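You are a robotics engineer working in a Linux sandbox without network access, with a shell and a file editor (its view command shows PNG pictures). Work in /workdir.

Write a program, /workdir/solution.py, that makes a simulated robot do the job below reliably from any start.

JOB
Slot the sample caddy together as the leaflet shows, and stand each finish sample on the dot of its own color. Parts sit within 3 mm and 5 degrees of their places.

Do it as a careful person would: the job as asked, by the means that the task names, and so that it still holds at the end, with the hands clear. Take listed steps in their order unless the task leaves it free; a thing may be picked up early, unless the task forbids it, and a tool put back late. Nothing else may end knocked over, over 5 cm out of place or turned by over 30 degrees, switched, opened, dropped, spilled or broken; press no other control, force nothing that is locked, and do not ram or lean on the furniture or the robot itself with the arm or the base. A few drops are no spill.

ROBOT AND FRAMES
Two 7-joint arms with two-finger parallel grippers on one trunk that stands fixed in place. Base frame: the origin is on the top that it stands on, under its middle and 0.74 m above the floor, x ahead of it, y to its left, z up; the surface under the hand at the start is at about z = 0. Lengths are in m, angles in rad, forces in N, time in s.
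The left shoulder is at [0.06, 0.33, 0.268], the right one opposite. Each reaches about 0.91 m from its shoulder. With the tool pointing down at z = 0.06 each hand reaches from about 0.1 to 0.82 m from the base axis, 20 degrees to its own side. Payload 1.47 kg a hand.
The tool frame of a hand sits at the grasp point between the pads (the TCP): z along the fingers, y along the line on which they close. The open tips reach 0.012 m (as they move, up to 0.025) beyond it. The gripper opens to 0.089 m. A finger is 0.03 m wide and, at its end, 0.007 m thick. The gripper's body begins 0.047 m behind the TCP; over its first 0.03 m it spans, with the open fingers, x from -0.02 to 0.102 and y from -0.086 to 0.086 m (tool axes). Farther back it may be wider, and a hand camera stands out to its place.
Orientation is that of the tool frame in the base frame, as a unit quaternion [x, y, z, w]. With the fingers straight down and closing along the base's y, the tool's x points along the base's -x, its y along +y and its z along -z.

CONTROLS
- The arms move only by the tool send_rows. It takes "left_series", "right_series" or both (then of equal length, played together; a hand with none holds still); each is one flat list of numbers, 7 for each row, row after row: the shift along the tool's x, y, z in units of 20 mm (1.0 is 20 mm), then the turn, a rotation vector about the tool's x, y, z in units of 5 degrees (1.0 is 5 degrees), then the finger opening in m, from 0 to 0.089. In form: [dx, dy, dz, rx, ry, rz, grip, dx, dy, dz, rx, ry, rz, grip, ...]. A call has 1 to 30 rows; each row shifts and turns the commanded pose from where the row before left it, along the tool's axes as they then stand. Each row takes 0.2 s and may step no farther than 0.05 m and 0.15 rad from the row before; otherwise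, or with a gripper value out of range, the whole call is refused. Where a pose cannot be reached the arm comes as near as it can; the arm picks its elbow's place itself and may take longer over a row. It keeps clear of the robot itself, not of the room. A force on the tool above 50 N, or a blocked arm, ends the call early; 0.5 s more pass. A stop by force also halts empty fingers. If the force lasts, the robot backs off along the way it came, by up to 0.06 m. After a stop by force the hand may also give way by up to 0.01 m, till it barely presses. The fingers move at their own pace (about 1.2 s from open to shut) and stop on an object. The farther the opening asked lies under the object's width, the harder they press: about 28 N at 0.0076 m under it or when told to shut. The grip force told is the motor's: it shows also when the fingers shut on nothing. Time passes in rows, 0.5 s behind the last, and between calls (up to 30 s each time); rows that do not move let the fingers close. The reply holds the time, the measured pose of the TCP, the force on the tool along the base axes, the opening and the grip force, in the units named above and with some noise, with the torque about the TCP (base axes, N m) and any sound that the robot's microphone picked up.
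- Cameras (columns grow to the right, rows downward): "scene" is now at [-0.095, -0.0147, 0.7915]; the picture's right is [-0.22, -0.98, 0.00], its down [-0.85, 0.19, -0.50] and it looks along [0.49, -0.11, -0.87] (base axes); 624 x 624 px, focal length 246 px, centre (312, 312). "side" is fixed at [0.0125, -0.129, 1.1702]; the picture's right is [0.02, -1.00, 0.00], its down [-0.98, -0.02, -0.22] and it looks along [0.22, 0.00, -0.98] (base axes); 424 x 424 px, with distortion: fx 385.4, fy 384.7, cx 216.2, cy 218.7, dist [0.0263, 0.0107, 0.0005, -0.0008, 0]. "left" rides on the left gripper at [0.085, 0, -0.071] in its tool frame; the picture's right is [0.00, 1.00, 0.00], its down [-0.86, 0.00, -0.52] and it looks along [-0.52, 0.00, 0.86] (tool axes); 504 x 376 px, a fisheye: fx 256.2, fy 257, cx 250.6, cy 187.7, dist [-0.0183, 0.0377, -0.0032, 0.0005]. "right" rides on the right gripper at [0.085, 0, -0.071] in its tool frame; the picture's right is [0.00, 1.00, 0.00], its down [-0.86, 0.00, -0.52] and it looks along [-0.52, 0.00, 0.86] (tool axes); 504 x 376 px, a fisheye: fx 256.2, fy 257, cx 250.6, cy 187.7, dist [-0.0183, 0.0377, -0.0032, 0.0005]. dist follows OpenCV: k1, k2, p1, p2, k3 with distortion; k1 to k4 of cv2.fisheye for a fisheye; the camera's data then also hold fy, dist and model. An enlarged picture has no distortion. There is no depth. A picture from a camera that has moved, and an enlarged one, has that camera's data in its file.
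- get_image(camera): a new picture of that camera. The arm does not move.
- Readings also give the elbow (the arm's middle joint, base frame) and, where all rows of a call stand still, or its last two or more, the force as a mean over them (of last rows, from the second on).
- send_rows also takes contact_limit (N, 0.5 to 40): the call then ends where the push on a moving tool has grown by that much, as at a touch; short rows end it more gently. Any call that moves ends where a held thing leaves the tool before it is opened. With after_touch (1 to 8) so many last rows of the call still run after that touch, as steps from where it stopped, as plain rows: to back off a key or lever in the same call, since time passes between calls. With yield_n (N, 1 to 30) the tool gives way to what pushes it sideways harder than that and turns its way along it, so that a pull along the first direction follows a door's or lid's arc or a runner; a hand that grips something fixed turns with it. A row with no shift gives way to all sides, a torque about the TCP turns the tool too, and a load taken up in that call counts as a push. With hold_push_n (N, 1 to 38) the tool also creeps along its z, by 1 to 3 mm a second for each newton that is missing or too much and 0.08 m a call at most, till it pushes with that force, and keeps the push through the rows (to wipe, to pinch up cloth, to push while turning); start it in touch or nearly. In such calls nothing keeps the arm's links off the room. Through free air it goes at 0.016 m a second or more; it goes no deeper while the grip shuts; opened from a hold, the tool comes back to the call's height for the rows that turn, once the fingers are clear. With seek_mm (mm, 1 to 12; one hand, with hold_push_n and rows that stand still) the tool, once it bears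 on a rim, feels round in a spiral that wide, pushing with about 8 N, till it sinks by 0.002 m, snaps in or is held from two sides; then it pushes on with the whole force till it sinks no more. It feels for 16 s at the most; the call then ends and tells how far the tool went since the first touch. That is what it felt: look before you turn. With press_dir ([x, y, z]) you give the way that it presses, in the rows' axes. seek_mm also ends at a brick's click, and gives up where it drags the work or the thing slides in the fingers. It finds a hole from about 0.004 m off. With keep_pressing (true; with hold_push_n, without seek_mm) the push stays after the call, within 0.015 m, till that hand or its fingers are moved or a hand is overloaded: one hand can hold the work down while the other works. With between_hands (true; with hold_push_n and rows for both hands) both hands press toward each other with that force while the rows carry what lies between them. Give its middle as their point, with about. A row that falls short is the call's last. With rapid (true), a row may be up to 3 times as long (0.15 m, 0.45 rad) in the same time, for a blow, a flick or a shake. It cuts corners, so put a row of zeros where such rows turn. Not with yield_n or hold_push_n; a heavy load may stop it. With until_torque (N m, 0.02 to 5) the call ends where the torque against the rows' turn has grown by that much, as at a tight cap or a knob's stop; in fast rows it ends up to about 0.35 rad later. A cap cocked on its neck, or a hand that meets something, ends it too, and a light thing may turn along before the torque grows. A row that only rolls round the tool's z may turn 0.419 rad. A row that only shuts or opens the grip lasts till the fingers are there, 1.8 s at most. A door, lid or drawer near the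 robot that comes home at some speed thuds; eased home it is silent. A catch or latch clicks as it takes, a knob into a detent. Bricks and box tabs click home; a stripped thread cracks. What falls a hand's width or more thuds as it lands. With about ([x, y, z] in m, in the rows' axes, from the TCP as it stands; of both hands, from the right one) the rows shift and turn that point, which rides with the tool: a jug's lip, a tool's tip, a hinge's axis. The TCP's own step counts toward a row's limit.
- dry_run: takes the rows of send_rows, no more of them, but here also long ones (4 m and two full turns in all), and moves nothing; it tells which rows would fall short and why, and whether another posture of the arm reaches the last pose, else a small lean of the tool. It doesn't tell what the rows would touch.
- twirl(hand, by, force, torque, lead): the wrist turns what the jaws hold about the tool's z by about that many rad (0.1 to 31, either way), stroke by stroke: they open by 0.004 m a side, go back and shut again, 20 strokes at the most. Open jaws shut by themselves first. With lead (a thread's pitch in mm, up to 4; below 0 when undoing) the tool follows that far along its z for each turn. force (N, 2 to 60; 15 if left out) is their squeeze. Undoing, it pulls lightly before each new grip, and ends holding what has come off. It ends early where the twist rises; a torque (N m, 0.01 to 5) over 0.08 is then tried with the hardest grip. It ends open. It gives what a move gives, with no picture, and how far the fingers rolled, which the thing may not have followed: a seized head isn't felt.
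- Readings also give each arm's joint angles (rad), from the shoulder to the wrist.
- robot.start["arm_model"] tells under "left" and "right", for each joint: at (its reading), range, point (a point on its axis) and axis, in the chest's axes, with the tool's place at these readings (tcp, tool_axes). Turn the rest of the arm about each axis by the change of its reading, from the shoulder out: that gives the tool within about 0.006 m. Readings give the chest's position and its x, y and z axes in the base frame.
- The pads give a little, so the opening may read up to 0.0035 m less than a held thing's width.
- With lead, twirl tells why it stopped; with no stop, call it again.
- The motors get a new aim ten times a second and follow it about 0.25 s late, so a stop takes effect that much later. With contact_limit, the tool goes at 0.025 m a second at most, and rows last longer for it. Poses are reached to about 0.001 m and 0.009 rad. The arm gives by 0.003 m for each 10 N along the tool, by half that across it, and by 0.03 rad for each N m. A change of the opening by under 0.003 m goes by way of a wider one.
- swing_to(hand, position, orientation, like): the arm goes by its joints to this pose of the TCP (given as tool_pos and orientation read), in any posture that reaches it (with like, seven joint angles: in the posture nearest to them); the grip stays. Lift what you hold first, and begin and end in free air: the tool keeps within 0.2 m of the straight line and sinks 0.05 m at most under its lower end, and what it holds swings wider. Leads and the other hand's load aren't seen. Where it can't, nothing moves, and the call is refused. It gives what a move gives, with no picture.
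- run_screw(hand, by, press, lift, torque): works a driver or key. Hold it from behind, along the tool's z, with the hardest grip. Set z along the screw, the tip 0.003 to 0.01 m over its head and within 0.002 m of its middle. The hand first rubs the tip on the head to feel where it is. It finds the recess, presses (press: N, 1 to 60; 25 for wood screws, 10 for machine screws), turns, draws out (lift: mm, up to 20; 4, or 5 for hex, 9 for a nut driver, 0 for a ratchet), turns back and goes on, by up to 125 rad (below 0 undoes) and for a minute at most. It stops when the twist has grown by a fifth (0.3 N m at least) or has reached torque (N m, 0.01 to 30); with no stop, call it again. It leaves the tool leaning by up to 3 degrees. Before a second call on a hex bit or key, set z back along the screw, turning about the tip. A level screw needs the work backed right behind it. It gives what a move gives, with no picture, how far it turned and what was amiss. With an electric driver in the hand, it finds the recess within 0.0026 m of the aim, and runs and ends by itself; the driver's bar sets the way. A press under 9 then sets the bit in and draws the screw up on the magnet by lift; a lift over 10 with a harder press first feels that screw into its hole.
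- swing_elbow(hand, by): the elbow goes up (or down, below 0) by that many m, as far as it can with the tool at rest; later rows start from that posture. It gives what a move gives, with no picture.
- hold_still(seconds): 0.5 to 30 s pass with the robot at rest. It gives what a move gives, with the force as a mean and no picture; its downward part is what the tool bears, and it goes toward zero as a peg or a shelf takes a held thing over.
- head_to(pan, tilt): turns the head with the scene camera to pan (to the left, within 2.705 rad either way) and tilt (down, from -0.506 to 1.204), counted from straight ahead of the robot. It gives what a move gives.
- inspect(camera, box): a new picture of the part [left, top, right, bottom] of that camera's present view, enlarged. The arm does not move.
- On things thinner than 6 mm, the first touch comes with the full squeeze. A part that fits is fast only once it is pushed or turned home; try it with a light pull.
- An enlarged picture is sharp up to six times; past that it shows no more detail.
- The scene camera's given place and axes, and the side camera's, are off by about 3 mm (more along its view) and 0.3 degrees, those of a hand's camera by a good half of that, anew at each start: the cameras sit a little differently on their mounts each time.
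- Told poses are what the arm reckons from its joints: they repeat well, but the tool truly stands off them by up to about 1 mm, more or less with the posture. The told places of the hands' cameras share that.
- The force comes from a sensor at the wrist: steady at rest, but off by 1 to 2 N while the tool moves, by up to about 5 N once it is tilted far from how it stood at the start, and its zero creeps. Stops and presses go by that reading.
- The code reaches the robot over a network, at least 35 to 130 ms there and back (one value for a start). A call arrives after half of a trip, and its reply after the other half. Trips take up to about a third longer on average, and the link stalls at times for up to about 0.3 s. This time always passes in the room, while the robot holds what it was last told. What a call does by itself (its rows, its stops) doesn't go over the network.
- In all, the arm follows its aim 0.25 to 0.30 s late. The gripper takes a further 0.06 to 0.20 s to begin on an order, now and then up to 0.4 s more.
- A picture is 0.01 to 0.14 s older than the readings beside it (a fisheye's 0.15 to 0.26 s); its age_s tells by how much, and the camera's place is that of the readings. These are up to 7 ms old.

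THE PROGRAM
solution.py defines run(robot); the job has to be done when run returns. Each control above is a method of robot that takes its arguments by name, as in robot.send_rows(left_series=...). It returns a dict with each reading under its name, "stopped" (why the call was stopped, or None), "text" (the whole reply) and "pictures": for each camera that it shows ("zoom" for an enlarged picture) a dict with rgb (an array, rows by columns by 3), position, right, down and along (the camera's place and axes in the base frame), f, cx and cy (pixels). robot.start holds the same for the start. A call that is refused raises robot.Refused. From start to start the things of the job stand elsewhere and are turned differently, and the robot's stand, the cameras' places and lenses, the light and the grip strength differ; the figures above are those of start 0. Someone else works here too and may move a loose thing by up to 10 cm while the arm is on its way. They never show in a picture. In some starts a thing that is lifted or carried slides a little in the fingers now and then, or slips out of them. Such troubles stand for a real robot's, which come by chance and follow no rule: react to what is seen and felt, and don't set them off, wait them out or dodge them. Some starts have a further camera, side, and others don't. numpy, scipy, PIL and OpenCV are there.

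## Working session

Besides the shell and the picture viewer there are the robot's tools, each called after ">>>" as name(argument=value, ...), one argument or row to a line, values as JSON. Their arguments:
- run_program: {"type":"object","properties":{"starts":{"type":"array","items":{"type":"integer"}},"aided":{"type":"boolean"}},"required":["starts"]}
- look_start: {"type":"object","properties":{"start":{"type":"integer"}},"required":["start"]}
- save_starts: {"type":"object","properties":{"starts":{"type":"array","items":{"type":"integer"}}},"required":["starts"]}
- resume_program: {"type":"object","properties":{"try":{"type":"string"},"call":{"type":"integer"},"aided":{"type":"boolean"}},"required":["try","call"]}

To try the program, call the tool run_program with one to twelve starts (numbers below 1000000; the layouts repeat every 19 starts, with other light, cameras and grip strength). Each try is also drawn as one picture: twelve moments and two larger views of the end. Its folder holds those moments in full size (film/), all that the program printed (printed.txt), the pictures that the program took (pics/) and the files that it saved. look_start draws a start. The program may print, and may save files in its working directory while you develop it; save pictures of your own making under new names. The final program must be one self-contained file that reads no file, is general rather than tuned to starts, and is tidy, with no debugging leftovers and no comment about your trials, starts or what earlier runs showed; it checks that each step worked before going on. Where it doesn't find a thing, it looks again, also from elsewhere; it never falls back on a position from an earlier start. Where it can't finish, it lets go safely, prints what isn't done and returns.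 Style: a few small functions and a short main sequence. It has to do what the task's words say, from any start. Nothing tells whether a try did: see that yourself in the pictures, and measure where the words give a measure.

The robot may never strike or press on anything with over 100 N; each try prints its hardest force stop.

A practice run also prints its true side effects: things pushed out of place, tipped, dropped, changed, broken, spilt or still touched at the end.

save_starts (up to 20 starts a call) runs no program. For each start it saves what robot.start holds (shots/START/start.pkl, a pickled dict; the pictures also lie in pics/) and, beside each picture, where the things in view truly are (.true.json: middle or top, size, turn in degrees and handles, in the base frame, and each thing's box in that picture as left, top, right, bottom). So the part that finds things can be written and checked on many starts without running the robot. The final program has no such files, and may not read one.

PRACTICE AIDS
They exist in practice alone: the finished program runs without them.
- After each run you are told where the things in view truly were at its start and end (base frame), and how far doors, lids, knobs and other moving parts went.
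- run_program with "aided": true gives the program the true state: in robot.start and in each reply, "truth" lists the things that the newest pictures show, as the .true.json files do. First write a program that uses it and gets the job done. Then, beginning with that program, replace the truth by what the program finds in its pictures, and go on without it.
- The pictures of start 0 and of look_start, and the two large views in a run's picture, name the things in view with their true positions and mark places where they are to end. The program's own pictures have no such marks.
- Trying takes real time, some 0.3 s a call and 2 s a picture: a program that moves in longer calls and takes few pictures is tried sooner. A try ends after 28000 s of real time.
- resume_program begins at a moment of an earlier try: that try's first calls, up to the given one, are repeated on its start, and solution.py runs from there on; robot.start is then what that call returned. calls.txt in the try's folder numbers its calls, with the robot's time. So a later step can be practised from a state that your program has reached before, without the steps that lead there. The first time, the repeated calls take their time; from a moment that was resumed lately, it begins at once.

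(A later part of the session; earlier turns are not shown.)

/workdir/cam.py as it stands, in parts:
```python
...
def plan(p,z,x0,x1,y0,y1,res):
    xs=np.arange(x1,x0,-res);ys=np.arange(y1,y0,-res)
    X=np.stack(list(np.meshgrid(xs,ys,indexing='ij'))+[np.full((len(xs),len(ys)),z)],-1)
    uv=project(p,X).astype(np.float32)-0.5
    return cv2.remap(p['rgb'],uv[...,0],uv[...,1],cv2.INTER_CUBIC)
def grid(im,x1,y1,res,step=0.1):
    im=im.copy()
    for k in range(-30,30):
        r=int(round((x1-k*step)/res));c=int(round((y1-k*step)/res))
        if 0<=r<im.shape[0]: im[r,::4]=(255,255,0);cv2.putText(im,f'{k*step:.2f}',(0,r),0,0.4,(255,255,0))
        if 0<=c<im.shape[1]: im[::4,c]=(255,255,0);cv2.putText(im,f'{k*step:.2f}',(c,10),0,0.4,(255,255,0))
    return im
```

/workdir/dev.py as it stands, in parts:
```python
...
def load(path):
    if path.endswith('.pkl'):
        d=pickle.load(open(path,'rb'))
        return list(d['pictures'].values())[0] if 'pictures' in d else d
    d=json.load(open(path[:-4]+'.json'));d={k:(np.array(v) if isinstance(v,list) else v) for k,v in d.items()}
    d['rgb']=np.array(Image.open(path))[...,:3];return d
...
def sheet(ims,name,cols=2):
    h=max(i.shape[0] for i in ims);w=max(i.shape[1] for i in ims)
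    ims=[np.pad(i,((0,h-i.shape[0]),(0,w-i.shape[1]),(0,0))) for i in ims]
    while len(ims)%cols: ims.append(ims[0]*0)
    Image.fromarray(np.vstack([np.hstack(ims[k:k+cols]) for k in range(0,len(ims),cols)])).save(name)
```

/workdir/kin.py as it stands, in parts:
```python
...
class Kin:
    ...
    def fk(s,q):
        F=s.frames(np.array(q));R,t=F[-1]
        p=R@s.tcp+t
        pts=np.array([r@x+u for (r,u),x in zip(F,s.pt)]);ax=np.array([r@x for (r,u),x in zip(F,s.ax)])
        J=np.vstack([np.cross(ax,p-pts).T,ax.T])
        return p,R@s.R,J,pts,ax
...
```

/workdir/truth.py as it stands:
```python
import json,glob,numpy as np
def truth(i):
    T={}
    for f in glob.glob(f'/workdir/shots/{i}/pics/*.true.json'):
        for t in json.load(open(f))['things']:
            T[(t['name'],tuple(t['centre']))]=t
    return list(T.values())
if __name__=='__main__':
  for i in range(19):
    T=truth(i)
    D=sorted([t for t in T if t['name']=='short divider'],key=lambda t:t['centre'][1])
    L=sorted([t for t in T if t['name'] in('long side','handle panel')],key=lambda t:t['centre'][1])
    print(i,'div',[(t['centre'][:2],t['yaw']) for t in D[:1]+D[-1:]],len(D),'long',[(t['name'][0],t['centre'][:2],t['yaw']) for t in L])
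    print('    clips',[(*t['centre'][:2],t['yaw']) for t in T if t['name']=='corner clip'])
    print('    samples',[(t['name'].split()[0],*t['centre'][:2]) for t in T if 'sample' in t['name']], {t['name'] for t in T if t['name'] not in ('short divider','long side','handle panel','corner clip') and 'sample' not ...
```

View /workdir/start0/pics/000_scene.png

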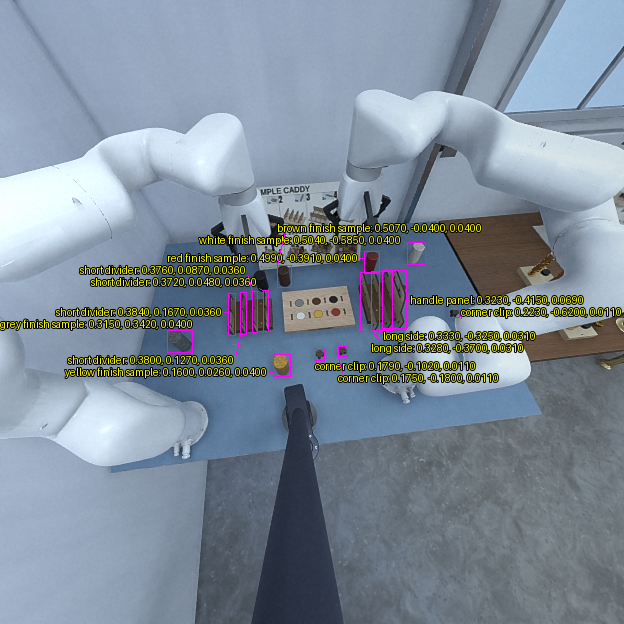

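```bash
cd /workdir && python3 truth.py; ls runs/*; ls runs/005_start12/pics runs/003_start12/pics; cat runs/005_start12/printed.txt | head -80
```

```text
0 div [([0.372, 0.048], -6.0), ([0.384, 0.167], -6.0)] 4 long [('h', [0.323, -0.415], -6.0), ('l', [0.328, -0.37], -6.0), ('l', [0.333, -0.325], -6.0)]
    clips [(0.179, -0.102, 117.0), (0.223, -0.62, -20.0), (0.175, -0.18, 96.0), (0.368, -0.478, -131.0)]
    samples [('white', 0.504, -0.585), ('yellow', 0.16, 0.026), ('red', 0.499, -0.391), ('grey', 0.315, 0.342), ('brown', 0.507, -0.04)] set()
1 div [([0.372, -0.002], -6.0), ([0.384, 0.117], -6.0)] 4 long [('h', [0.323, -0.465], -6.0), ('l', [0.328, -0.42], -6.0), ('l', [0.333, -0.375], -6.0)]
    clips [(0.15, -0.205, -72.0), (0.12, -0.506, -1.0), (0.051, -0.222, -9.0), (0.155, -0.431, 42.0)]
    samples [('white', 0.463, -0.536), ('yellow', 0.12, 0.003), ('red', 0.501, -0.288), ('grey', 0.247, -0.004), ('brown', 0.494, -0.145)] set()
2 div [([0.372, 0.398], -6.0), ([0.384, 0.517], -6.0)] 4 long [('h', [0.323, -0.065], -6.0), ('l', [0.328, -0.02], -6.0), ('l', [0.333, 0.025], -6.0)]
    clips [(0.205, 0.106, -94.0), (0.302, -0.113, 159.0), (0.088, 0.004, -12.0), (0.176, 0.048, -173.0)]
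    samples [('white', 0.431, -0.247), ('yellow', 0.553, 0.617), ('red', 0.493, 0.154), ('grey', 0.389, 0.653), ('brown', 0.519, 0.478)] set()
3 div [([0.372, 0.298], -6.0), ([0.384, 0.417], -6.0)] 4 long [('h', [0.323, -0.165], -6.0), ('l', [0.328, -0.12], -6.0), ('l', [0.333, -0.075], -6.0)]
    clips [(0.195, 0.058, 117.0), (0.16, -0.042, -54.0), (0.132, -0.145, -25.0), (0.131, -0.232, 122.0)]
    samples [('white', 0.272, -0.272), ('yellow', 0.339, 0.508), ('red', 0.511, -0.199), ('grey', 0.21, 0.13), ('brown', 0.5, 0.131)] set()
4 div [([0.372, 0.298], -6.0), ([0.384, 0.417], -6.0)] 4 long [('h', [0.323, -0.165], -6.0), ('l', [0.328, -0.12], -6.0), ('l', [0.333, -0.075], -6.0)]
    clips [(0.082, -0.078, -39.0), (0.023, -0.196, 89.0), (0.138, -0.205, -159.0), (0.221, -0.021, -65.0)]
    samples [('white', 0.254, -0.298), ('yellow', 0.199, 0.592), ('red', 0.499, -0.019), ('grey', 0.634, 0.489), ('brown', 0.53, -0.169)] set()
5 div [([0.372, 0.198], -6.0), ([0.384, 0.317], -6.0)] 4 long [('h', [0.323, -0.265], -6.0), ('l', [0.328, -0.22], -6.0), ('l', [0.333, -0.175], -6.0)]
    clips [(0.057, -0.191, -169.0), (0.18, -0.281, -82.0), (0.195, -0.454, -152.0), (0.203, -0.386, 46.0)]
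    samples [('white', 0.477, -0.293), ('yellow', 0.233, 0.276), ('red', 0.488, -0.196), ('grey', 0.302, 0.41), ('brown', 0.598, 0.261)] set()
6 div [([0.422, 0.348], -6.0), ([0.434, 0.467], -6.0)] 4 long [('h', [0.373, -0.115], -6.0), ('l', [0.378, -0.07], -6.0), ('l', [0.383, -0.025], -6.0)]
    clips [(0.137, -0.061, 108.0), (0.121, 0.095, 53.0), (0.199, 0.086, 16.0), (0.134, -0.243, -124.0)]
    samples [('white', 0.338, -0.225), ('yellow', 0.556, 0.495), ('red', 0.55, -0.023), ('grey', 0.252, 0.422), ('brown', 0.547, 0.12)] set()
7 div [([0.372, 0.298], -6.0), ([0.384, 0.417], -6.0)] 4 long [('h', [0.323, -0.165], -6.0), ('l', [0.328, -0.12], -6.0), ('l', [0.333, -0.075], -6.0)]
    clips [(0.142, 0.035, 22.0), (0.304, -0.315, 70.0), (0.271, -0.241, -91.0), (0.056, 0.074, 101.0)]
    samples [('white', 0.073, -0.077), ('yellow', 0.506, 0.486), ('red', 0.406, -0.275), ('grey', 0.059, 0.202), ('brown', 0.547, 0.293)] set()
8 div [([0.372, 0.398], -6.0), ([0.384, 0.517], -6.0)] 4 long [('h', [0.323, -0.065], -6.0), ('l', [0.328, -0.02], -6.0), ('l', [0.333, 0.025], -6.0)]
    clips [(0.055, -0.149, -7.0), (0.274, -0.127, 144.0), (0.182, -0.149, 27.0), (0.096, 0.004, -163.0)]
    samples [('white', 0.491, -0.135), ('yellow', 0.354, 0.734), ('red', 0.51, 0.02), ('grey', 0.208, 0.351), ('brown', 0.507, 0.259)] set()
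9 div [([0.422, 0.348], -6.0), ([0.434, 0.467], -6.0)] 4 long [('h', [0.373, -0.115], -6.0), ('l', [0.378, -0.07], -6.0), ('l', [0.383, -0.025], -6.0)]
    clips [(0.201, 0.085, 86.0), (0.153, -0.216, 111.0), (0.232, 0.005, 26.0), (0.187, -0.101, -83.0)]
    samples [('white', 0.546, -0.107), ('yellow', 0.284, 0.413), ('red', 0.549, 0.137), ('grey', 0.37, 0.66), ('brown', 0.575, 0.396)] set()
10 div [([0.372, 0.198], -6.0), ([0.384, 0.317], -6.0)] 4 long [('h', [0.323, -0.265], -6.0), ('l', [0.328, -0.22], -6.0), ('l', [0.333, -0.175], -6.0)]
    clips [(0.226, -0.319, 148.0), (0.202, -0.431, -141.0), (0.286, -0.329, -64.0), (0.174, -0.253, 176.0)]
    samples [('white', 0.513, -0.338), ('yellow', 0.147, 0.096), ('red', 0.491, -0.083), ('grey', 0.338, 0.446), ('brown', 0.496, 0.021)] set()
11 div [([0.422, 0.348], -6.0), ([0.434, 0.467], -6.0)] 4 long [('h', [0.373, -0.115], -6.0), ('l', [0.378, -0.07], -6.0), ('l', [0.383, -0.025], -6.0)]
    clips [(0.172, 0.031, 97.0), (0.318, -0.252, -47.0), (0.204, -0.275, -116.0), (0.12, 0.028, 78.0)]
    samples [('white', 0.419, -0.203), ('yellow', 0.261, 0.288), ('red', 0.547, 0.332), ('grey', 0.303, 0.661), ('brown', 0.552, 0.172)] set()
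12 div [([0.372, 0.198], -6.0), ([0.384, 0.317], -6.0)] 4 long [('h', [0.323, -0.265], -6.0), ('l', [0.328, -0.22], -6.0), ('l', [0.333, -0.175], -6.0)]
    clips [(0.061, -0.219, 23.0), (0.26, -0.446, 177.0), (0.172, -0.089, -27.0), (0.073, -0.166, -159.0)]
    samples [('white', 0.306, -0.39), ('yellow', 0.467, 0.376), ('red', 0.495, -0.052), ('grey', 0.164, 0.306), ('brown', 0.554, 0.25)] set()
13 div [([0.372, 0.098], -6.0), ([0.384, 0.217], -6.0)] 4 long [('h', [0.323, -0.365], -6.0), ('l', [0.328, -0.32], -6.0), ('l', [0.333, -0.275], -6.0)]
    clips [(0.151, -0.248, -86.0), (0.167, -0.067, -168.0), (0.179, -0.335, -139.0)]
    samples [('white', 0.321, -0.555), ('yellow', 0.252, 0.312), ('red', 0.294, -0.449), ('grey', 0.217, 0.207), ('brown', 0.202, 0.055), ('black', 0.517, 0.282)] set()
14 div [([0.322, 0.048], -6.0), ([0.334, 0.167], -6.0)] 4 long [('h', [0.273, -0.415], -6.0), ('l', [0.278, -0.37], -6.0), ('l', [0.283, -0.325], -6.0)]
    clips [(0.231, -0.521, 122.0), (0.043, -0.152, -146.0), (-0.046, -0.45, -1.0)]
    samples [('white', 0.183, -0.643), ('yellow', 0.209, 0.188), ('red', 0.112, -0.097), ('grey', 0.283, 0.283), ('brown', 0.454, -0.102), ('black', 0.46, 0.262)] set()
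15 div [([0.372, 0.198], -6.0), ([0.384, 0.317], -6.0)] 4 long [('h', [0.323, -0.265], -6.0), ('l', [0.328, -0.22], -6.0), ('l', [0.333, -0.175], -6.0)]
    clips [(0.175, -0.175, -65.0), (0.078, -0.154, -41.0), (0.116, -0.224, 23.0), (0.204, -0.39, -151.0)]
    samples [('white', 0.442, -0.397), ('yellow', 0.638, 0.277), ('red', 0.524, -0.316), ('grey', 0.23, 0.347), ('brown', 0.514, 0.29)] set()
16 div [([0.422, 0.348], -6.0), ([0.434, 0.467], -6.0)] 4 long [('h', [0.373, -0.115], -6.0), ('l', [0.378, -0.07], -6.0), ('l', [0.383, -0.025], -6.0)]
    clips [(0.121, -0.102, -163.0), (0.197, -0.135, 102.0), (0.044, -0.121, 145.0), (0.237, -0.332, 52.0)]
    samples [('white', 0.464, -0.205), ('yellow', 0.347, 0.581), ('red', 0.259, 0.139), ('grey', 0.565, 0.555), ('brown', 0.545, 0.363)] set()
17 div [([0.372, 0.248], -6.0), ([0.384, 0.367], -6.0)] 4 long [('h', [0.323, -0.215], -6.0), ('l', [0.328, -0.17], -6.0), ('l', [0.333, -0.125], -6.0)]
    clips [(0.122, -0.16, 141.0), (0.21, -0.059, -168.0), (0.234, -0.322, 174.0), (0.171, -0.242, 126.0)]
    samples [('white', 0.3, -0.333), ('yellow', 0.251, 0.386), ('red', 0.482, -0.357), ('grey', 0.499, 0.246), ('brown', 0.498, 0.028)] set()
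18 div [([0.372, 0.298], -6.0), ([0.384, 0.417], -6.0)] 4 long [('h', [0.323, -0.165], -6.0), ('l', [0.328, -0.12], -6.0), ('l', [0.333, -0.075], -6.0)]
    clips [(0.127, -0.151, 100.0), (0.115, -0.22, -165.0), (0.13, 0.033, 94.0), (0.12, -0.1, 26.0)]
    samples [('white', 0.446, -0.224), ('yellow', 0.528, 0.407), ('red', 0.186, 0.057), ('grey', 0.249, 0.428), ('brown', 0.497, 0.269)] set()
runs/002_start12:
base_zoom.pkl
base_zoom.png
calls.txt
film
film.png
h0_zoom.pkl
h0_zoom.png
h1_zoom.pkl
h1_zoom.png
h2_zoom.pkl
h2_zoom.png
h3_zoom.pkl
h3_zoom.png
hand_right.pkl
hand_right.png
leaf_zoom.pkl
leaf_zoom.png
pics
printed.txt
rackL_zoom.pkl
rackL_zoom.png
rackR_zoom.pkl
rackR_zoom.png
s_scene.pkl
s_scene.png
solution.py

runs/003_start12:
base_right.pkl
base_right.png
basez2_zoom.pkl
basez2_zoom.png
basez_zoom.pkl
basez_zoom.png
calls.txt
clip_right.pkl
clip_right.png
clipz_zoom.pkl
clipz_zoom.png
div_right.pkl
div_right.png
divz_zoom.pkl
divz_zoom.png
film
film.png
h0_zoom.pkl
h0_zoom.png
h1_zoom.pkl
h1_zoom.png
h2_zoom.pkl
h2_zoom.png
h3_zoom.pkl
h3_zoom.png
h4_zoom.pkl
h4_zoom.png
h5_zoom.pkl
h5_zoom.png
h6_zoom.pkl
h6_zoom.png
h7_zoom.pkl
h7_zoom.png
hand_right.pkl
hand_right.png
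long_right.pkl
long_right.png
pics
printed.txt
solution.py

runs/004_start2:
a_left.pkl
a_left.png
a_scene.pkl
a_scene.png
a_side.pkl
a_side.png
b_left.pkl
b_left.png
b_scene.pkl
b_scene.png
b_side.pkl
b_side.png
calls.txt
film
film.png
g0.006_left.pkl
g0.006_left.png
g0.006_right.pkl
g0.006_right.png
g0.03_left.pkl
g0.03_left.png
g0.03_right.pkl
g0.03_right.png
g0.06_left.pkl
g0.06_left.png
g0.06_right.pkl
g0.06_right.png
g0_left.pkl
g0_left.png
g0_right.pkl
g0_right.png
pics
printed.txt
solution.py

runs/005_start12:
calls.txt
clip_held_right.pkl
clip_held_right.png
clip_zoom.pkl
clip_zoom.png
div2_zoom.pkl
div2_zoom.png
div_grip_left.pkl
div_grip_left.png
div_held_left.pkl
div_held_left.png
div_pre_left.pkl
div_pre_left.png
div_zoom.pkl
div_zoom.png
film
film.png
front0.006_zoom.pkl
front0.006_zoom.png
front0.024_zoom.pkl
front0.024_zoom.png
front0.045_zoom.pkl
front0.045_zoom.png
front0.06_zoom.pkl
front0.06_zoom.png
front0.089_zoom.pkl
front0.089_zoom.png
handle2_zoom.pkl
handle2_zoom.png
handle_grip_right.pkl
handle_grip_right.png
handle_held_right.pkl
handle_held_right.png
handle_pre_right.pkl
handle_pre_right.png
handle_zoom.pkl
handle_zoom.png
long2_zoom.pkl
long2_zoom.png
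long_grip_right.pkl
long_grip_right.png
long_held_right.pkl
long_held_right.png
long_pre_right.pkl
long_pre_right.png
long_zoom.pkl
long_zoom.png
obs_right.pkl
obs_right.png
pics
printed.txt
side0.006_left.pkl
side0.006_left.png
side0.006_zoom.pkl
side0.006_zoom.png
side0.089_left.pkl
side0.089_left.png
side0.089_zoom.pkl
side0.089_zoom.png
solution.py
runs/003_start12/pics:
000_left.json
000_left.png
000_right.json
000_right.png
000_scene.json
000_scene.png
000_side.json
000_side.png
002_right.json
002_right.png
003_zoom.json
003_zoom.png
004_zoom.json
004_zoom.png
005_zoom.json
005_zoom.png
006_zoom.json
006_zoom.png
007_zoom.json
007_zoom.png
008_zoom.json
008_zoom.png
009_zoom.json
009_zoom.png
010_zoom.json
010_zoom.png
016_right.json
016_right.png
017_zoom.json
017_zoom.png
020_right.json
020_right.png
021_zoom.json
021_zoom.png
022_zoom.json
022_zoom.png
025_right.json
025_right.png
026_zoom.json
026_zoom.png
030_right.json
030_right.png

runs/005_start12/pics:
000_left.json
000_left.png
000_right.json
000_right.png
000_scene.json
000_scene.png
000_side.json
000_side.png
005_left.json
005_left.png
006_zoom.json
006_zoom.png
009_left.json
009_left.png
010_zoom.json
010_zoom.png
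013_zoom.json
013_zoom.png
016_zoom.json
016_zoom.png
018_zoom.json
018_zoom.png
020_zoom.json
020_zoom.png
022_zoom.json
022_zoom.png
026_right.json
026_right.png
030_right.json
030_right.png
034_right.json
034_right.png
035_zoom.json
035_zoom.png
037_zoom.json
037_zoom.png
047_right.json
047_right.png
050_right.json
050_right.png
055_right.json
055_right.png
056_zoom.json
056_zoom.png
057_zoom.json
057_zoom.png
071_right.json
071_right.png
075_zoom.json
075_zoom.png
091_left.json
091_left.png
095_left.json
095_left.png
099_left.json
099_left.png
100_right.json
100_right.png
101_zoom.json
101_zoom.png
102_zoom.json
102_zoom.png
swing left 5.0 [0.3302 0.2602 0.3004] err [0.2 0.2 0.4] [0.1  0.03 0.07] F [0.0, -0.2, -0.1] [-0.01, 0.02, -0.01] gap 0.0888 0.0  []
swing right 7.4 [ 0.3294 -0.0498  0.2394] err [-0.6  0.2 -0.6] [ 0.   -0.11 -0.11] F [0.0, 0.2, 0.1] [-0.03, 0.0, 0.01] gap 0.0888 0.1  []
move right 8.3 [ 0.3298 -0.0498  0.2399] err [-0.2  0.2 -0.1] [ 0.11 -0.23  0.  ] F [0.1, 0.4, 0.2] [-0.06, 0.01, 0.0] gap 0.0888 0.1  []
move right 11.0 [ 0.3298 -0.0498  0.2398] err [-0.2  0.2 -0.2] [ 0.11 -0.23  0.  ] F [-0.1, 0.4, -0.1] [-0.05, -0.02, 0.01] gap 0.0063 0.0  []
move right 14.4 [ 0.3298 -0.0495  0.2397] err [-0.2  0.5 -0.3] [ 0.   -0.16 -0.08] F [-0.4, 0.4, -0.1] [-0.07, -0.05, 0.01] gap 0.0063 0.0  []
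move right 15.3 [ 0.3299 -0.0495  0.2397] err [-0.1  0.5 -0.3] [ 0.   -0.16 -0.  ] F [-0.1, 0.2, -0.4] [-0.04, -0.02, 0.0] gap 0.0063 0.0  []
move right 16.7 [ 0.3299 -0.0495  0.2397] err [-0.1  0.5 -0.3] [ 0.   -0.16 -0.  ] F [0.1, 0.3, -0.1] [-0.06, 0.02, 0.01] gap 0.0237 0.0  []
move right 18.2 [ 0.3299 -0.0495  0.2396] err [-0.1  0.5 -0.4] [ 0.   -0.16 -0.  ] F [0.1, 0.1, -0.2] [-0.02, 0.02, 0.01] gap 0.0444 0.1  []
move right 19.7 [ 0.3299 -0.0495  0.2396] err [-0.1  0.5 -0.4] [ 0.   -0.16 -0.  ] F [-0.1, 0.1, -0.3] [-0.02, -0.01, 0.01] gap 0.0597 0.0  []
move right 21.4 [ 0.3299 -0.0495  0.2396] err [-0.1  0.5 -0.4] [ 0.   -0.16 -0.  ] F [-0.1, -0.1, -0.1] [0.0, -0.01, 0.01] gap 0.0885 0.0  []
move right 24.5 [ 0.3331 -0.1751  0.2206] err [ 0.1 -0.1  0.6] [ 0.1  -0.23  0.04] F [-0.3, 0.0, -0.2] [0.0, -0.04, 0.0] gap 0.0237 0.0  []
move right 25.7 [ 0.3328 -0.1747  0.1058] err [-0.2  0.3 -0.2] [ 0.    0.   -0.19] F [-0.1, -0.1, 0.1] [0.01, -0.01, 0.01] gap 0.0237 0.0  []
move right 28.4 [ 0.3331 -0.1752  0.0609] err [ 0.1 -0.2 -0.1] [ 0.11 -0.12 -0.19] F [-0.2, 0.4, 0.0] [-0.06, -0.03, 0.01] gap 0.0237 0.1  []
move right 29.8 [ 0.333  -0.1753  0.0607] err [ 0.  -0.3 -0.3] [-0.01 -0.11 -0.19] F [-0.1, 0.3, 0.1] [-0.05, -0.02, 0.01] gap 0.006 22.8  []
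move right 31.3 [ 0.3331 -0.1752  0.0912] err [ 0.1 -0.2  0.2] [-0.01 -0.11 -0.19] F [-0.5, 0.3, -0.5] [-0.05, -0.07, 0.0] gap 0.006 22.2  []
move right 32.9 [ 0.3327 -0.1747  0.2604] err [-0.3  0.3  0.4] [-0.01 -0.11 -0.19] F [-0.3, 0.0, -0.3] [0.0, -0.05, 0.0] gap 0.006 22.3  []
move right 34.5 [ 0.3298 -0.0492  0.2401] err [-0.2  0.8  0.1] [0.11 0.11 0.  ] F [-0.1, 0.5, -0.2] [-0.07, 0.0, 0.01] gap 0.006 21.9  []
move right 36.7 [ 0.333  -0.1754  0.2604] err [ 0.  -0.4  0.4] [0.13 0.34 0.16] F [0.0, -0.2, -0.9] [0.02, 0.0, 0.0] gap 0.006 22.0  []
move right 38.4 [ 0.3334 -0.1749  0.0914] err [0.4 0.1 0.4] [0.01 0.23 0.16] F [0.0, 0.3, -0.4] [-0.05, 0.01, 0.01] gap 0.006 22.4  []
move right 40.2 [ 0.3333 -0.1749  0.0616] err [0.3 0.1 0.6] [-0.01 -0.23  0.16] F [-0.4, -0.2, -0.3] [0.02, -0.06, 0.01] gap 0.006 21.7  []
move right 41.4 [ 0.3333 -0.1749  0.0615] err [0.3 0.1 0.5] [-0.01 -0.23  0.16] F [-0.1, 0.1, 0.1] [-0.01, -0.02, 0.01] gap 0.024 0.0  []
move right 42.9 [ 0.3328 -0.1755  0.2205] err [-0.2 -0.5  0.5] [ 0.1  -0.35  0.04] F [-0.6, 0.2, -0.1] [-0.02, -0.1, 0.01] gap 0.024 0.0  []
move right 44.9 [ 0.3232 -0.265   0.2205] err [0.2 0.  0.5] [-0.01 -0.23  0.16] F [-0.3, 0.3, -0.2] [-0.05, -0.03, 0.0] gap 0.024 0.0  []
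move right 45.9 [ 0.3233 -0.2646  0.182 ] err [0.3 0.4 1. ] [0.01 0.11 0.16] F [0.1, 0.2, -0.1] [-0.02, 0.02, 0.0] gap 0.024 0.0  []
move right 48.5 [ 0.3238 -0.2645  0.1389] err [0.8 0.5 0.9] [0.01 0.11 0.16] F [-0.3, 0.2, 0.2] [-0.04, -0.04, 0.0] gap 0.024 0.0  []
move right 49.9 [ 0.3237 -0.2645  0.1388] err [0.7 0.5 0.8] [0.01 0.11 0.16] F [-0.2, -0.1, 0.0] [-0.04, 0.0, 0.01] gap 0.006 22.4  []
move right 52.2 [ 0.3237 -0.2648  0.1689] err [0.7 0.2 0.9] [0.01 0.11 0.16] F [-0.4, 0.0, -0.8] [0.0, -0.06, 0.01] gap 0.006 22.1  []
move right 53.4 [ 0.3227 -0.2654  0.2605] err [-0.3 -0.4  0.5] [0.01 0.11 0.16] F [0.0, 0.4, -1.1] [-0.06, -0.01, 0.0] gap 0.006 21.9  []
move right 56.1 [ 0.3306 -0.0511  0.241 ] err [ 0.6 -1.1  1. ] [ 0.11  0.23 -0.11] F [-0.3, 0.1, -1.0] [-0.01, -0.05, 0.0] gap 0.006 22.5  []
move right 59.4 [ 0.3239 -0.2645  0.2613] err [0.9 0.5 1.3] [ 0.    0.   -0.07] F [-0.3, 0.0, -0.9] [0.0, -0.05, 0.0] gap 0.006 22.4  []
move right 60.6 [ 0.3235 -0.2646  0.169 ] err [0.5 0.4 1. ] [ 0.11 -0.01 -0.07] F [-0.6, -0.2, -1.1] [0.02, -0.08, 0.01] gap 0.006 22.2  []
move right 63.3 [ 0.3231 -0.2645  0.139 ] err [0.1 0.5 1. ] [ 0.    0.   -0.07] F [0.0, 0.0, -0.3] [-0.02, -0.01, 0.01] gap 0.006 22.3  []
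move right 64.5 [ 0.323  -0.2644  0.1379] err [ 0.   0.6 -0.1] [ 0.    0.   -0.07] F [0.0, 0.2, 0.1] [-0.03, 0.0, 0.01] gap 0.024 0.1  []
move right 65.7 [ 0.3227 -0.2654  0.2197] err [-0.3 -0.4 -0.3] [-0.01 -0.11 -0.07] F [0.0, 0.1, 0.0] [-0.03, -0.01, -0.01] gap 0.024 0.0  []
move right 67.5 [ 0.2493 -0.0998  0.22  ] err [-0.7  0.2  0. ] [0.   0.   0.29] F [0.0, -0.1, -0.1] [0.01, 0.0, 0.0] gap 0.0447 0.0  []
move right 68.9 [ 0.172  -0.0894  0.1001] err [ 0.  -0.4  0.1] [-0.25 -0.06  0.18] F [-0.1, 0.1, -0.5] [0.0, -0.01, 0.01] gap 0.0447 0.0  []
move right 72.0 [ 0.1722 -0.0887  0.0378] err [ 0.2  0.3 -0.2] [-0.14 -0.08  0.18] F [-0.2, 0.3, 0.0] [-0.06, -0.02, 0.01] gap 0.0447 0.1  []
move right 73.5 [ 0.1722 -0.0888  0.0378] err [ 0.2  0.2 -0.2] [-0.14 -0.08  0.18] F [-0.2, 0.2, -0.2] [-0.04, -0.02, 0.01] gap 0.0228 22.9  []
move right 74.6 [ 0.1719 -0.0895  0.1   ] err [-0.1 -0.5  0. ] [-0.14 -0.08  0.29] F [-0.1, 0.2, -0.4] [-0.05, -0.03, 0.0] gap 0.0228 23.2  []
move right 76.3 [ 0.2505 -0.1006  0.2199] err [ 0.5 -0.6 -0.1] [-0.22  0.05  0.18] F [-0.2, 0.1, -0.3] [-0.02, -0.01, 0.01] gap 0.0228 23.2  []
move right 78.7 [0.3298 0.0502 0.27  ] err [-0.2  0.2  0. ] [-0.23 -0.11 -0.11] F [-0.3, 0.2, -0.3] [-0.03, -0.04, 0.0] gap 0.0228 23.3  []
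move right 81.4 [ 0.2498 -0.0997  0.2208] err [-0.2  0.3  0.8] [-0.14 -0.08  0.18] F [-0.2, -0.4, -0.1] [0.06, -0.02, 0.0] gap 0.0228 22.8  []
move right 83.0 [ 0.1719 -0.089   0.0604] err [-0.1  0.   0.4] [-0.14 -0.08  0.18] F [0.2, -0.3, -0.2] [0.02, 0.03, 0.0] gap 0.0228 22.7  []
move right 84.5 [ 0.1723 -0.0885  0.0386] err [0.3 0.5 0.6] [-0.14 -0.08  0.18] F [-0.1, -0.2, 0.3] [0.03, -0.02, 0.01] gap 0.0228 23.3  []
move right 86.0 [ 0.1722 -0.0885  0.0385] err [0.2 0.5 0.5] [-0.11  0.03  0.18] F [-0.2, 0.2, -0.2] [-0.03, -0.02, 0.0] gap 0.0453 0.1  []
move right 87.2 [ 0.1719 -0.0888  0.151 ] err [-0.1  0.2  1. ] [ 0.2  -0.16  0.18] F [0.1, -0.1, -0.3] [0.01, 0.02, 0.01] gap 0.0453 0.1  []
move right 89.2 [ 0.2498 -0.0989  0.2198] err [-0.2  1.1 -0.2] [-0.11  0.03  0.18] F [0.1, 0.2, -0.3] [-0.04, 0.02, 0.0] gap 0.0453 0.1  []
move right 90.9 [ 0.3297 -0.0493  0.2404] err [-0.3  0.7  0.4] [0.11 0.   0.  ] F [0.1, -0.1, -0.1] [0.0, 0.0, 0.0] gap 0.0453 0.0  []
swing left 95.9 [0.3298 0.1995 0.3198] err [-0.2 -0.5 -0.2] [ 0.23 -0.23 -0.23] F [0.1, 0.5, -0.2] [-0.09, 0.01, 0.01] gap 0.0888 0.0  []
move left 97.2 [0.372  0.1978 0.2202] err [ 0.  -0.2  0.2] [0.23 0.1  0.16] F [0.2, 0.1, 0.1] [-0.03, 0.02, 0.01] gap 0.0888 0.0  []
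swing right 101.8 [ 0.3293 -0.2601  0.2999] err [-0.7 -0.1 -0.1] [-0.21  0.07  0.03] F [-0.5, 0.3, 0.2] [-0.04, -0.07, -0.07] gap 0.0453 0.1  []
move left 103.6 [0.3714 0.1979 0.1161] err [-0.6 -0.1  0.1] [ 0.11 -0.12  0.04] F [0.2, 0.1, -0.1] [-0.03, 0.04, 0.01] gap 0.0237 0.0  []
move left 106.2 [0.3722 0.198  0.0711] err [0.2 0.  0.1] [ 0.1  -0.23  0.04] F [0.2, 0.1, -0.1] [-0.02, 0.01, 0.02] gap 0.0237 0.1  []
move left 107.7 [0.3716 0.198  0.0708] err [-0.4  0.  -0.2] [ 0.11 -0.12  0.04] F [0.2, 0.2, -0.1] [-0.05, 0.03, 0.01] gap 0.006 22.3  []
move left 109.1 [0.3715 0.1975 0.1001] err [-0.5 -0.5  0.1] [ 0.11 -0.12  0.04] F [0.4, -0.2, -0.5] [0.02, 0.07, 0.01] gap 0.006 22.9  []
move left 110.6 [0.3716 0.1979 0.2401] err [-0.4 -0.1  0.1] [ 0.11 -0.12  0.04] F [0.4, 0.1, -0.4] [-0.04, 0.06, 0.01] gap 0.006 22.5  []
move left 112.8 [0.3297 0.0508 0.2398] err [-0.3  0.8 -0.2] [-0.23 -0.11  0.  ] F [0.0, 0.3, -0.5] [-0.06, 0.01, 0.01] gap 0.006 23.4  []
```

```bash
cd /workdir && python3 -c "
from dev import *
R='runs/005_start12/'
ims=[np.array(Image.open(R+n+'.png'))[...,:3] for n in ['div_pre_left','div_grip_left','div_held_left','long_grip_right','long_held_right','handle_grip_right','handle_held_right','clip_held_right']]
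ims.append(np.array(Image.open('runs/003_start12/base_right.png'))[...,:3])
sheet(ims,'view/a.png',3)
"
```

```text
(no output)
```

View /workdir/view/a.png

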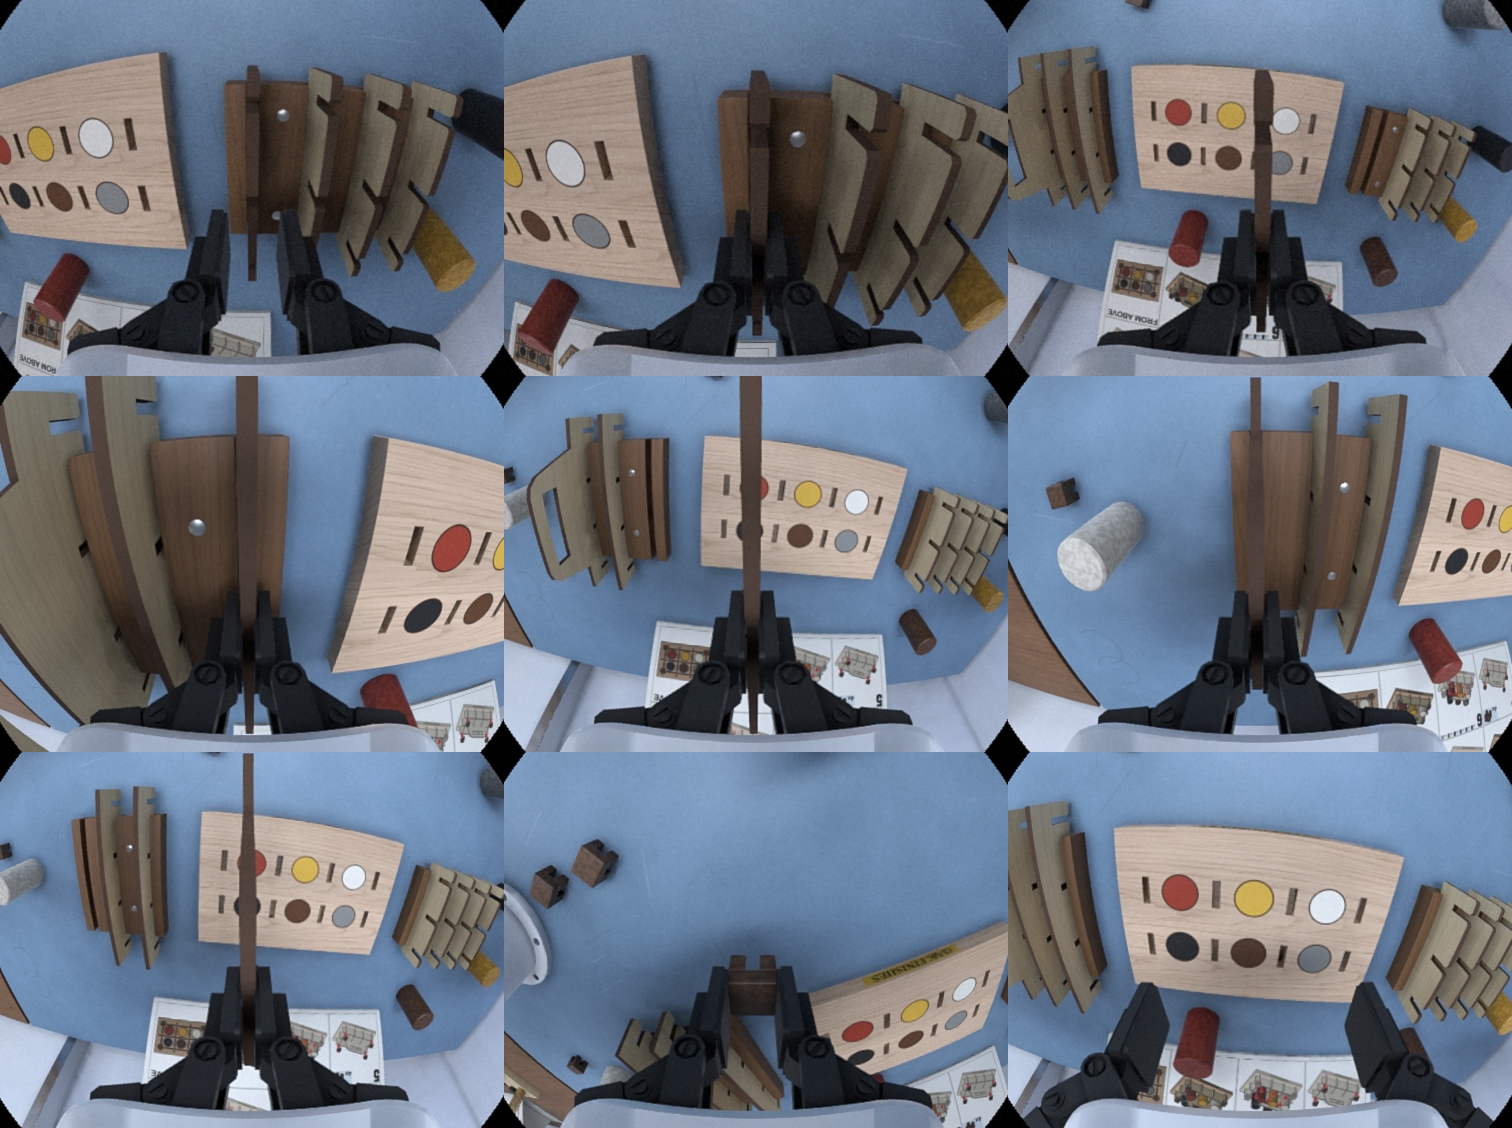

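```bash
cd /workdir && python3 -c "
from dev import *
import pickle
R='runs/005_start12/'
ims=[np.array(Image.open(R+n+'.png'))[...,:3] for n in ['front0.006_zoom','front0.045_zoom','side0.006_zoom']]
ims+=[cv2.resize(np.array(Image.open(f'shots/{i}/pics/000_side.png'))[...,:3],(504,504),interpolation=cv2.INTER_CUBIC) for i in (0,2,12)]
sheet(ims,'view/a.png',3)
s=pickle.load(open('shots/1/start.pkl','rb'))
for h in ('left','right'):
  m=s['arm_model'][h]
  for k,v in m.items(): print(h,k,np.round(v,3).tolist())
print({k:v for k,v in s.items() if k not in ('pictures','arm_model','text')})
"
```

```text
left at [0.469, 0.161, 0.234, 1.786, -0.04, 1.199, -2.427]
left range [[-3.054, 3.054], [-2.025, 2.059], [-3.054, 3.054], [-0.052, 3.159], [-3.054, 3.054], [-1.658, 3.107], [-3.054, 3.054]]
left point [[0.06, 0.33, 0.0], [0.06, 0.33, 0.0], [0.102, 0.309, 0.289], [0.141, 0.275, 0.281], [0.406, 0.05, 0.229], [0.406, 0.05, 0.229], [0.463, 0.0, 0.132]]
left axis [[0.0, 0.0, -1.0], [0.452, 0.892, 0.0], [-0.142, 0.072, -0.987], [0.644, 0.764, -0.037], [-0.704, 0.611, 0.363], [0.656, 0.755, -0.0], [-0.0, 0.0, 1.0]]Traceback (most recent call last):
  File "<string>", line 11, in <module>
    for k,v in m.items(): print(h,k,np.round(v,3).tolist())
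                                    ~~~~~~~~^^^^^
    return _wrapfunc(a, 'round', decimals=decimals, out=out)
    return _wrapit(obj, method, *args, **kwds)
    result = getattr(arr, method)(*args, **kwds)
numpy._core._exceptions._UFuncOutputCastingError: Cannot cast ufunc 'multiply' output from dtype('float64') to dtype('bool') with casting rule 'same_kind'
```

View /workdir/view/a.png

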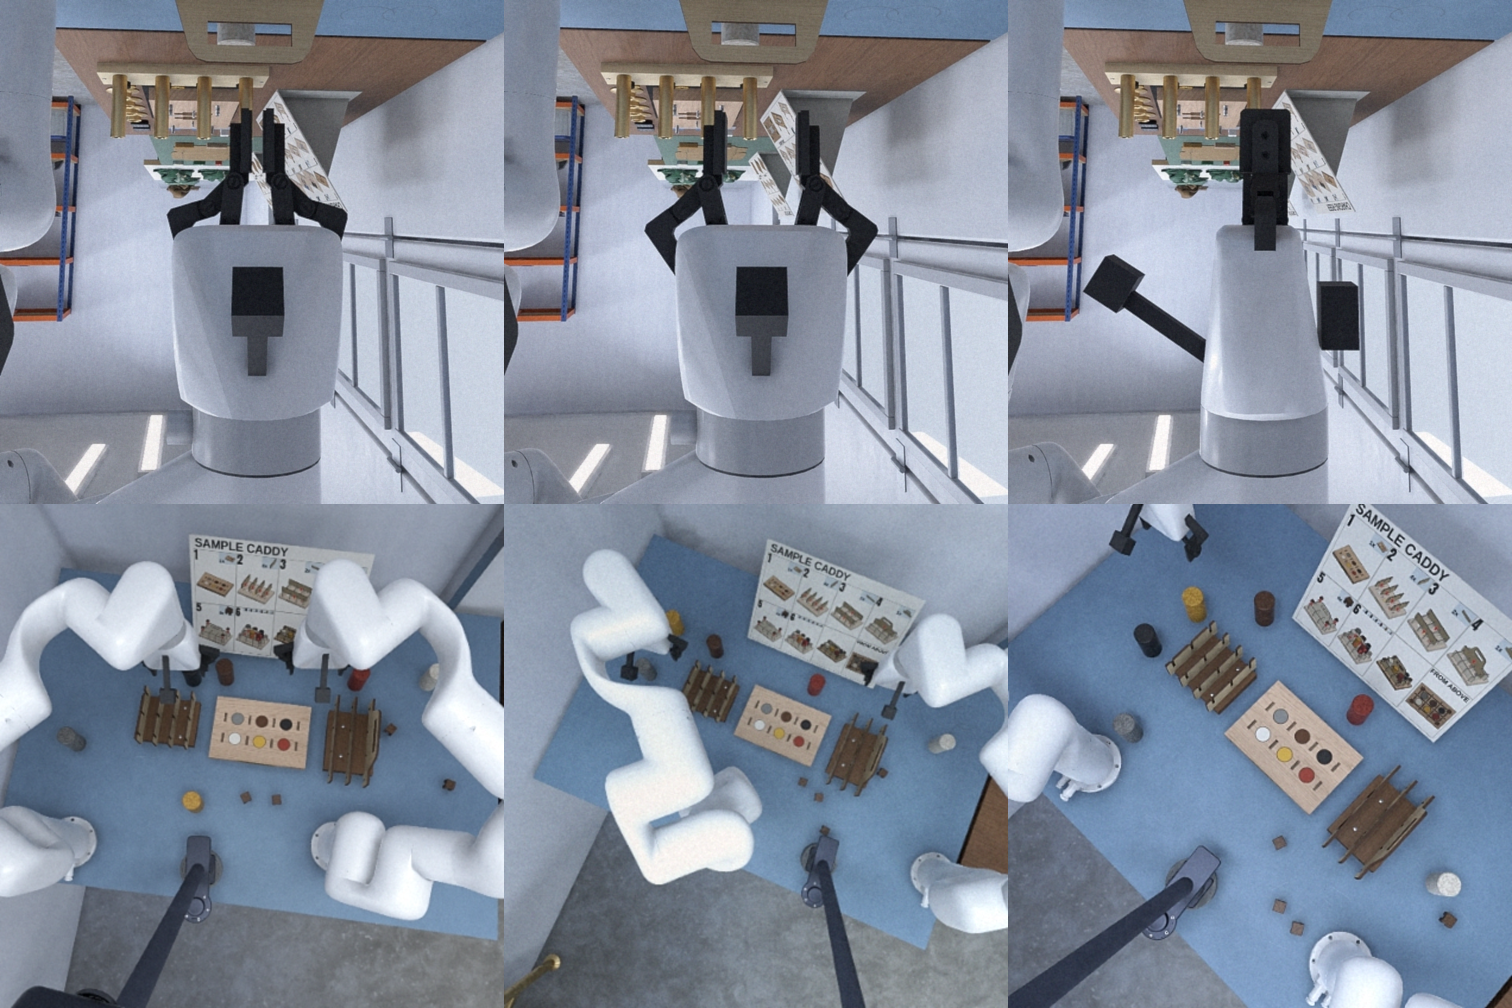

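```bash
cd /workdir && python3 -c "
import pickle,numpy as np
from kin import *
s=pickle.load(open('shots/1/start.pkl','rb'))
for h in ('left','right'):
  m=s['arm_model'][h];print(m.keys(), {k:m[k] for k in m if k not in('at','range','point','axis')})
  k=Kin(s,h);p,R,J,pts,ax=k.fk(np.zeros(7));print(h,p.round(3),R.round(2),(pts-pts[0]).round(4),ax.round(2))
print({k:v for k,v in s.items() if k not in ('pictures','arm_model','text')})
for i in range(19):
  s=pickle.load(open(f'shots/{i}/start.pkl','rb'));print(i,s['head pan, tilt'],s['left_tool_pos'],s['right_tool_pos'],s['chest position'],np.round(s['pictures']['scene']['position'],3),s['pictures']['scene']['f'],list(s['pictures']))
print({k:v for k,v in s['pictures']['left'].items() if k!='rgb'})
"
```

```text
dict_keys(['at', 'range', 'point', 'axis', 'slides', 'tcp', 'tool_axes']) {'slides': [False, False, False, False, False, False, False], 'tcp': [0.4629, -0.0001, -0.0177], 'tool_axes': [[-1.0, -0.0002, -0.0001], [-0.0002, 1.0, -0.0004], [0.0001, -0.0004, -1.0]]}
left [-0.041  0.33   1.15 ] [[-1.  0. -0.]
 [-0. -1.  0.]
 [-0.  0.  1.]] [[ 0.000e+00  0.000e+00  0.000e+00]
 [-0.000e+00 -0.000e+00  0.000e+00]
 [ 0.000e+00  0.000e+00  2.931e-01]
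 [ 5.240e-02  0.000e+00  2.930e-01]
 [-2.510e-02  0.000e+00  6.356e-01]
 [-2.510e-02  0.000e+00  6.356e-01]
 [-1.010e-01  1.000e-04  7.325e-01]] [[ 0.  0. -1.]
 [-0.  1. -0.]
 [ 0.  0. -1.]
 [-0.  1. -0.]
 [ 0. -0. -1.]
 [-0.  1. -0.]
 [ 0. -0. -1.]]
dict_keys(['at', 'range', 'point', 'axis', 'slides', 'tcp', 'tool_axes']) {'slides': [False, False, False, False, False, False, False], 'tcp': [0.4353, -0.4703, 0.0231], 'tool_axes': [[-1.0, -0.0003, -0.0004], [-0.0003, 1.0, 0.0001], [0.0004, 0.0001, -1.0]]}
right [-0.041 -0.33   1.15 ] [[-1. -0.  0.]
 [ 0. -1. -0.]
 [ 0. -0.  1.]] [[ 0.      0.      0.    ]
 [ 0.      0.      0.    ]
 [ 0.      0.      0.2931]
 [ 0.0525 -0.      0.293 ]
 [-0.025  -0.      0.6355]
 [-0.025  -0.      0.6355]
 [-0.101   0.      0.7326]] [[ 0.  0.  1.]
 [-0.  1.  0.]
 [ 0. -0.  1.]
 [ 0.  1.  0.]
 [ 0.  0.  1.]
 [-0.  1. -0.]
 [ 0. -0.  1.]]
{'stopped': None, 'clock': 0.0, 'left_tool_pos': [0.4629, -0.0001, 0.2502], 'left_orientation': [0.0, 1.0, 0.0, 0.0], 'left_ft_force': [0.0, 0.0, 0.0], 'left_moment': [0.0, 0.0, 0.0], 'left_finger_gap': 0.0888, 'left_finger_force': 0.1, 'left_joint angles': [0.469, 0.161, 0.234, 1.785, -0.04, 1.199, -2.426], 'left_elbow': [0.1409, 0.275, 0.549], 'right_tool_pos': [0.4351, -0.4702, 0.2913], 'right_orientation': [0.0, 1.0, 0.0, 0.0], 'right_ft_force': [0.0, 0.0, 0.0], 'right_moment': [0.0, 0.0, 0.0], 'right_finger_gap': 0.0888, 'right_finger_force': 0.1, 'right_joint angles': [-1.134, -0.347, 0.672, 2.128, 0.222, 1.297, 2.587], 'right_elbow': [0.0639, -0.261, 0.557], 'chest position': [0.0001, -0.0, 0.2679], 'chest axes': [[1.0, 0.0, 0.0], [0.0, 1.0, 0.0], [0.0, 0.0, 1.0]], 'head pan, tilt': [-0.33, 1.066]}
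0 [-0.222, 1.049] [0.3905, 0.0289, 0.325] [0.3947, -0.2413, 0.3342] [0.0, -0.0, 0.2678] [-0.095 -0.015  0.792] 246.1 ['scene', 'right', 'left', 'side']
1 [-0.33, 1.066] [0.4629, -0.0001, 0.2502] [0.4351, -0.4702, 0.2913] [0.0001, -0.0, 0.2679] [-0.098 -0.021  0.79 ] 323.9 ['scene', 'right', 'left', 'side']
2 [0.365, 1.056] [0.3626, 0.5282, 0.3492] [0.4627, 0.0006, 0.2723] [-0.0, 0.0001, 0.268] [-0.098  0.024  0.791] 264.9 ['scene', 'right', 'left', 'side']
3 [0.265, 1.107] [0.376, 0.5192, 0.313] [0.3896, 0.0427, 0.33] [0.0001, 0.0, 0.268] [-0.1    0.016  0.788] 295.9 ['scene', 'right', 'left', 'side']
4 [0.29, 1.11] [0.4725, 0.4102, 0.2871] [0.5227, 0.008, 0.2751] [-0.0, -0.0001, 0.2682] [-0.1    0.018  0.787] 272.8 ['scene', 'right', 'left', 'side']
5 [-0.045, 1.091] [0.3461, 0.1827, 0.3346] [0.4591, -0.1687, 0.2732] [-0.0002, 0.0002, 0.2679] [-0.096 -0.003  0.789] 297.1 ['scene', 'right', 'left', 'side']
6 [0.234, 1.052] [0.3622, 0.4923, 0.3492] [0.3883, 0.0486, 0.3069] [-0.0002, -0.0, 0.268] [-0.096  0.015  0.791] 236.1 ['scene', 'right', 'left', 'side']
7 [0.236, 1.19] [0.4292, 0.4762, 0.3068] [0.4627, -0.002, 0.3268] [0.0, 0.0001, 0.268] [-0.105  0.013  0.783] 283.7 ['scene', 'right', 'left', 'side']
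8 [0.394, 1.096] [0.3615, 0.5296, 0.3494] [0.4618, 0.0262, 0.344] [0.0002, 0.0, 0.2681] [-0.102  0.024  0.788] 305.4 ['scene', 'right', 'left', 'side']
9 [0.374, 1.054] [0.4117, 0.436, 0.3037] [0.4626, 0.0166, 0.2777] [0.0, 0.0, 0.268] [-0.098  0.024  0.791] 290.9 ['scene', 'right', 'left', 'side']
10 [0.089, 1.072] [0.3709, 0.1261, 0.3191] [0.4328, -0.1642, 0.2867] [0.0002, -0.0, 0.2679] [-0.095  0.006  0.79 ] 306.3 ['scene', 'right', 'left', 'side']
11 [0.307, 1.051] [0.2316, 0.6919, 0.2811] [0.4618, 0.0314, 0.2832] [0.0001, -0.0, 0.268] [-0.097  0.02   0.791] 313.3 ['scene', 'right', 'left', 'side']
12 [0.047, 1.189] [0.4514, 0.3685, 0.306] [0.549, -0.3299, 0.3058] [-0.0, 0.0001, 0.268] [-0.103  0.003  0.783] 246.9 ['scene', 'right', 'left', 'side']
13 [-0.161, 1.052] [0.4208, 0.193, 0.2824] [0.3998, -0.2311, 0.264] [-0.0, -0.0, 0.2681] [-0.094 -0.011  0.791] 241.7 ['scene', 'right', 'left', 'side']
14 [-0.379, 1.201] [0.3772, 0.1056, 0.323] [0.386, -0.2549, 0.2868] [0.0, -0.0001, 0.2681] [-0.108 -0.021  0.782] 252.5 ['scene', 'right', 'left', 'side']
15 [0.007, 1.134] [0.4286, 0.2494, 0.3099] [0.389, -0.0422, 0.3273] [0.0, 0.0, 0.2678] [-0.099  0.     0.786] 294.6 ['scene', 'right', 'left', 'side']
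16 [0.229, 1.101] [0.3277, 0.5059, 0.3072] [0.4628, 0.0022, 0.2998] [-0.0, -0.0, 0.2679] [-0.099  0.014  0.788] 284.5 ['scene', 'right', 'left', 'side']
17 [0.073, 1.089] [0.3375, 0.1992, 0.3495] [0.3904, -0.0343, 0.3012] [0.0, 0.0, 0.2679] [-0.096  0.005  0.789] 296.3 ['scene', 'right', 'left', 'side']
18 [0.213, 1.08] [0.4379, 0.4674, 0.2859] [0.4623, -0.0005, 0.2577] [-0.0001, 0.0, 0.2681] [-0.097  0.014  0.789] 282.4 ['scene', 'right', 'left', 'side']
{'position': array([0.3529, 0.4673, 0.3577]), 'right': array([-2.7e-03,  1.0e+00, -7.0e-04]), 'down': array([0.8564, 0.0026, 0.5163]), 'along': array([ 5.163e-01,  8.000e-04, -8.564e-01]), 'f': 256.2, 'cx': 250.6, 'cy': 187.7, 'fy': 257.0, 'dist': array([-0.0183,  0.0377, -0.0032,  0.0005]), 'model': 'fisheye', 'age_s': 0.185}
```

```bash
cd /workdir && python3 -c "
from dev import *
from cam import *
import pickle
ims=[]
for i in (1,2,12,14):
  s=pickle.load(open(f'shots/{i}/start.pkl','rb'))
  ims.append(grid(plan(s['pictures']['scene'],0,-0.3,1.0,-1.0,1.0,0.0027),1.0,1.0,0.0027,0.2))
sheet(ims,'view/a.png',2)
"
```

```text
(no output)
```

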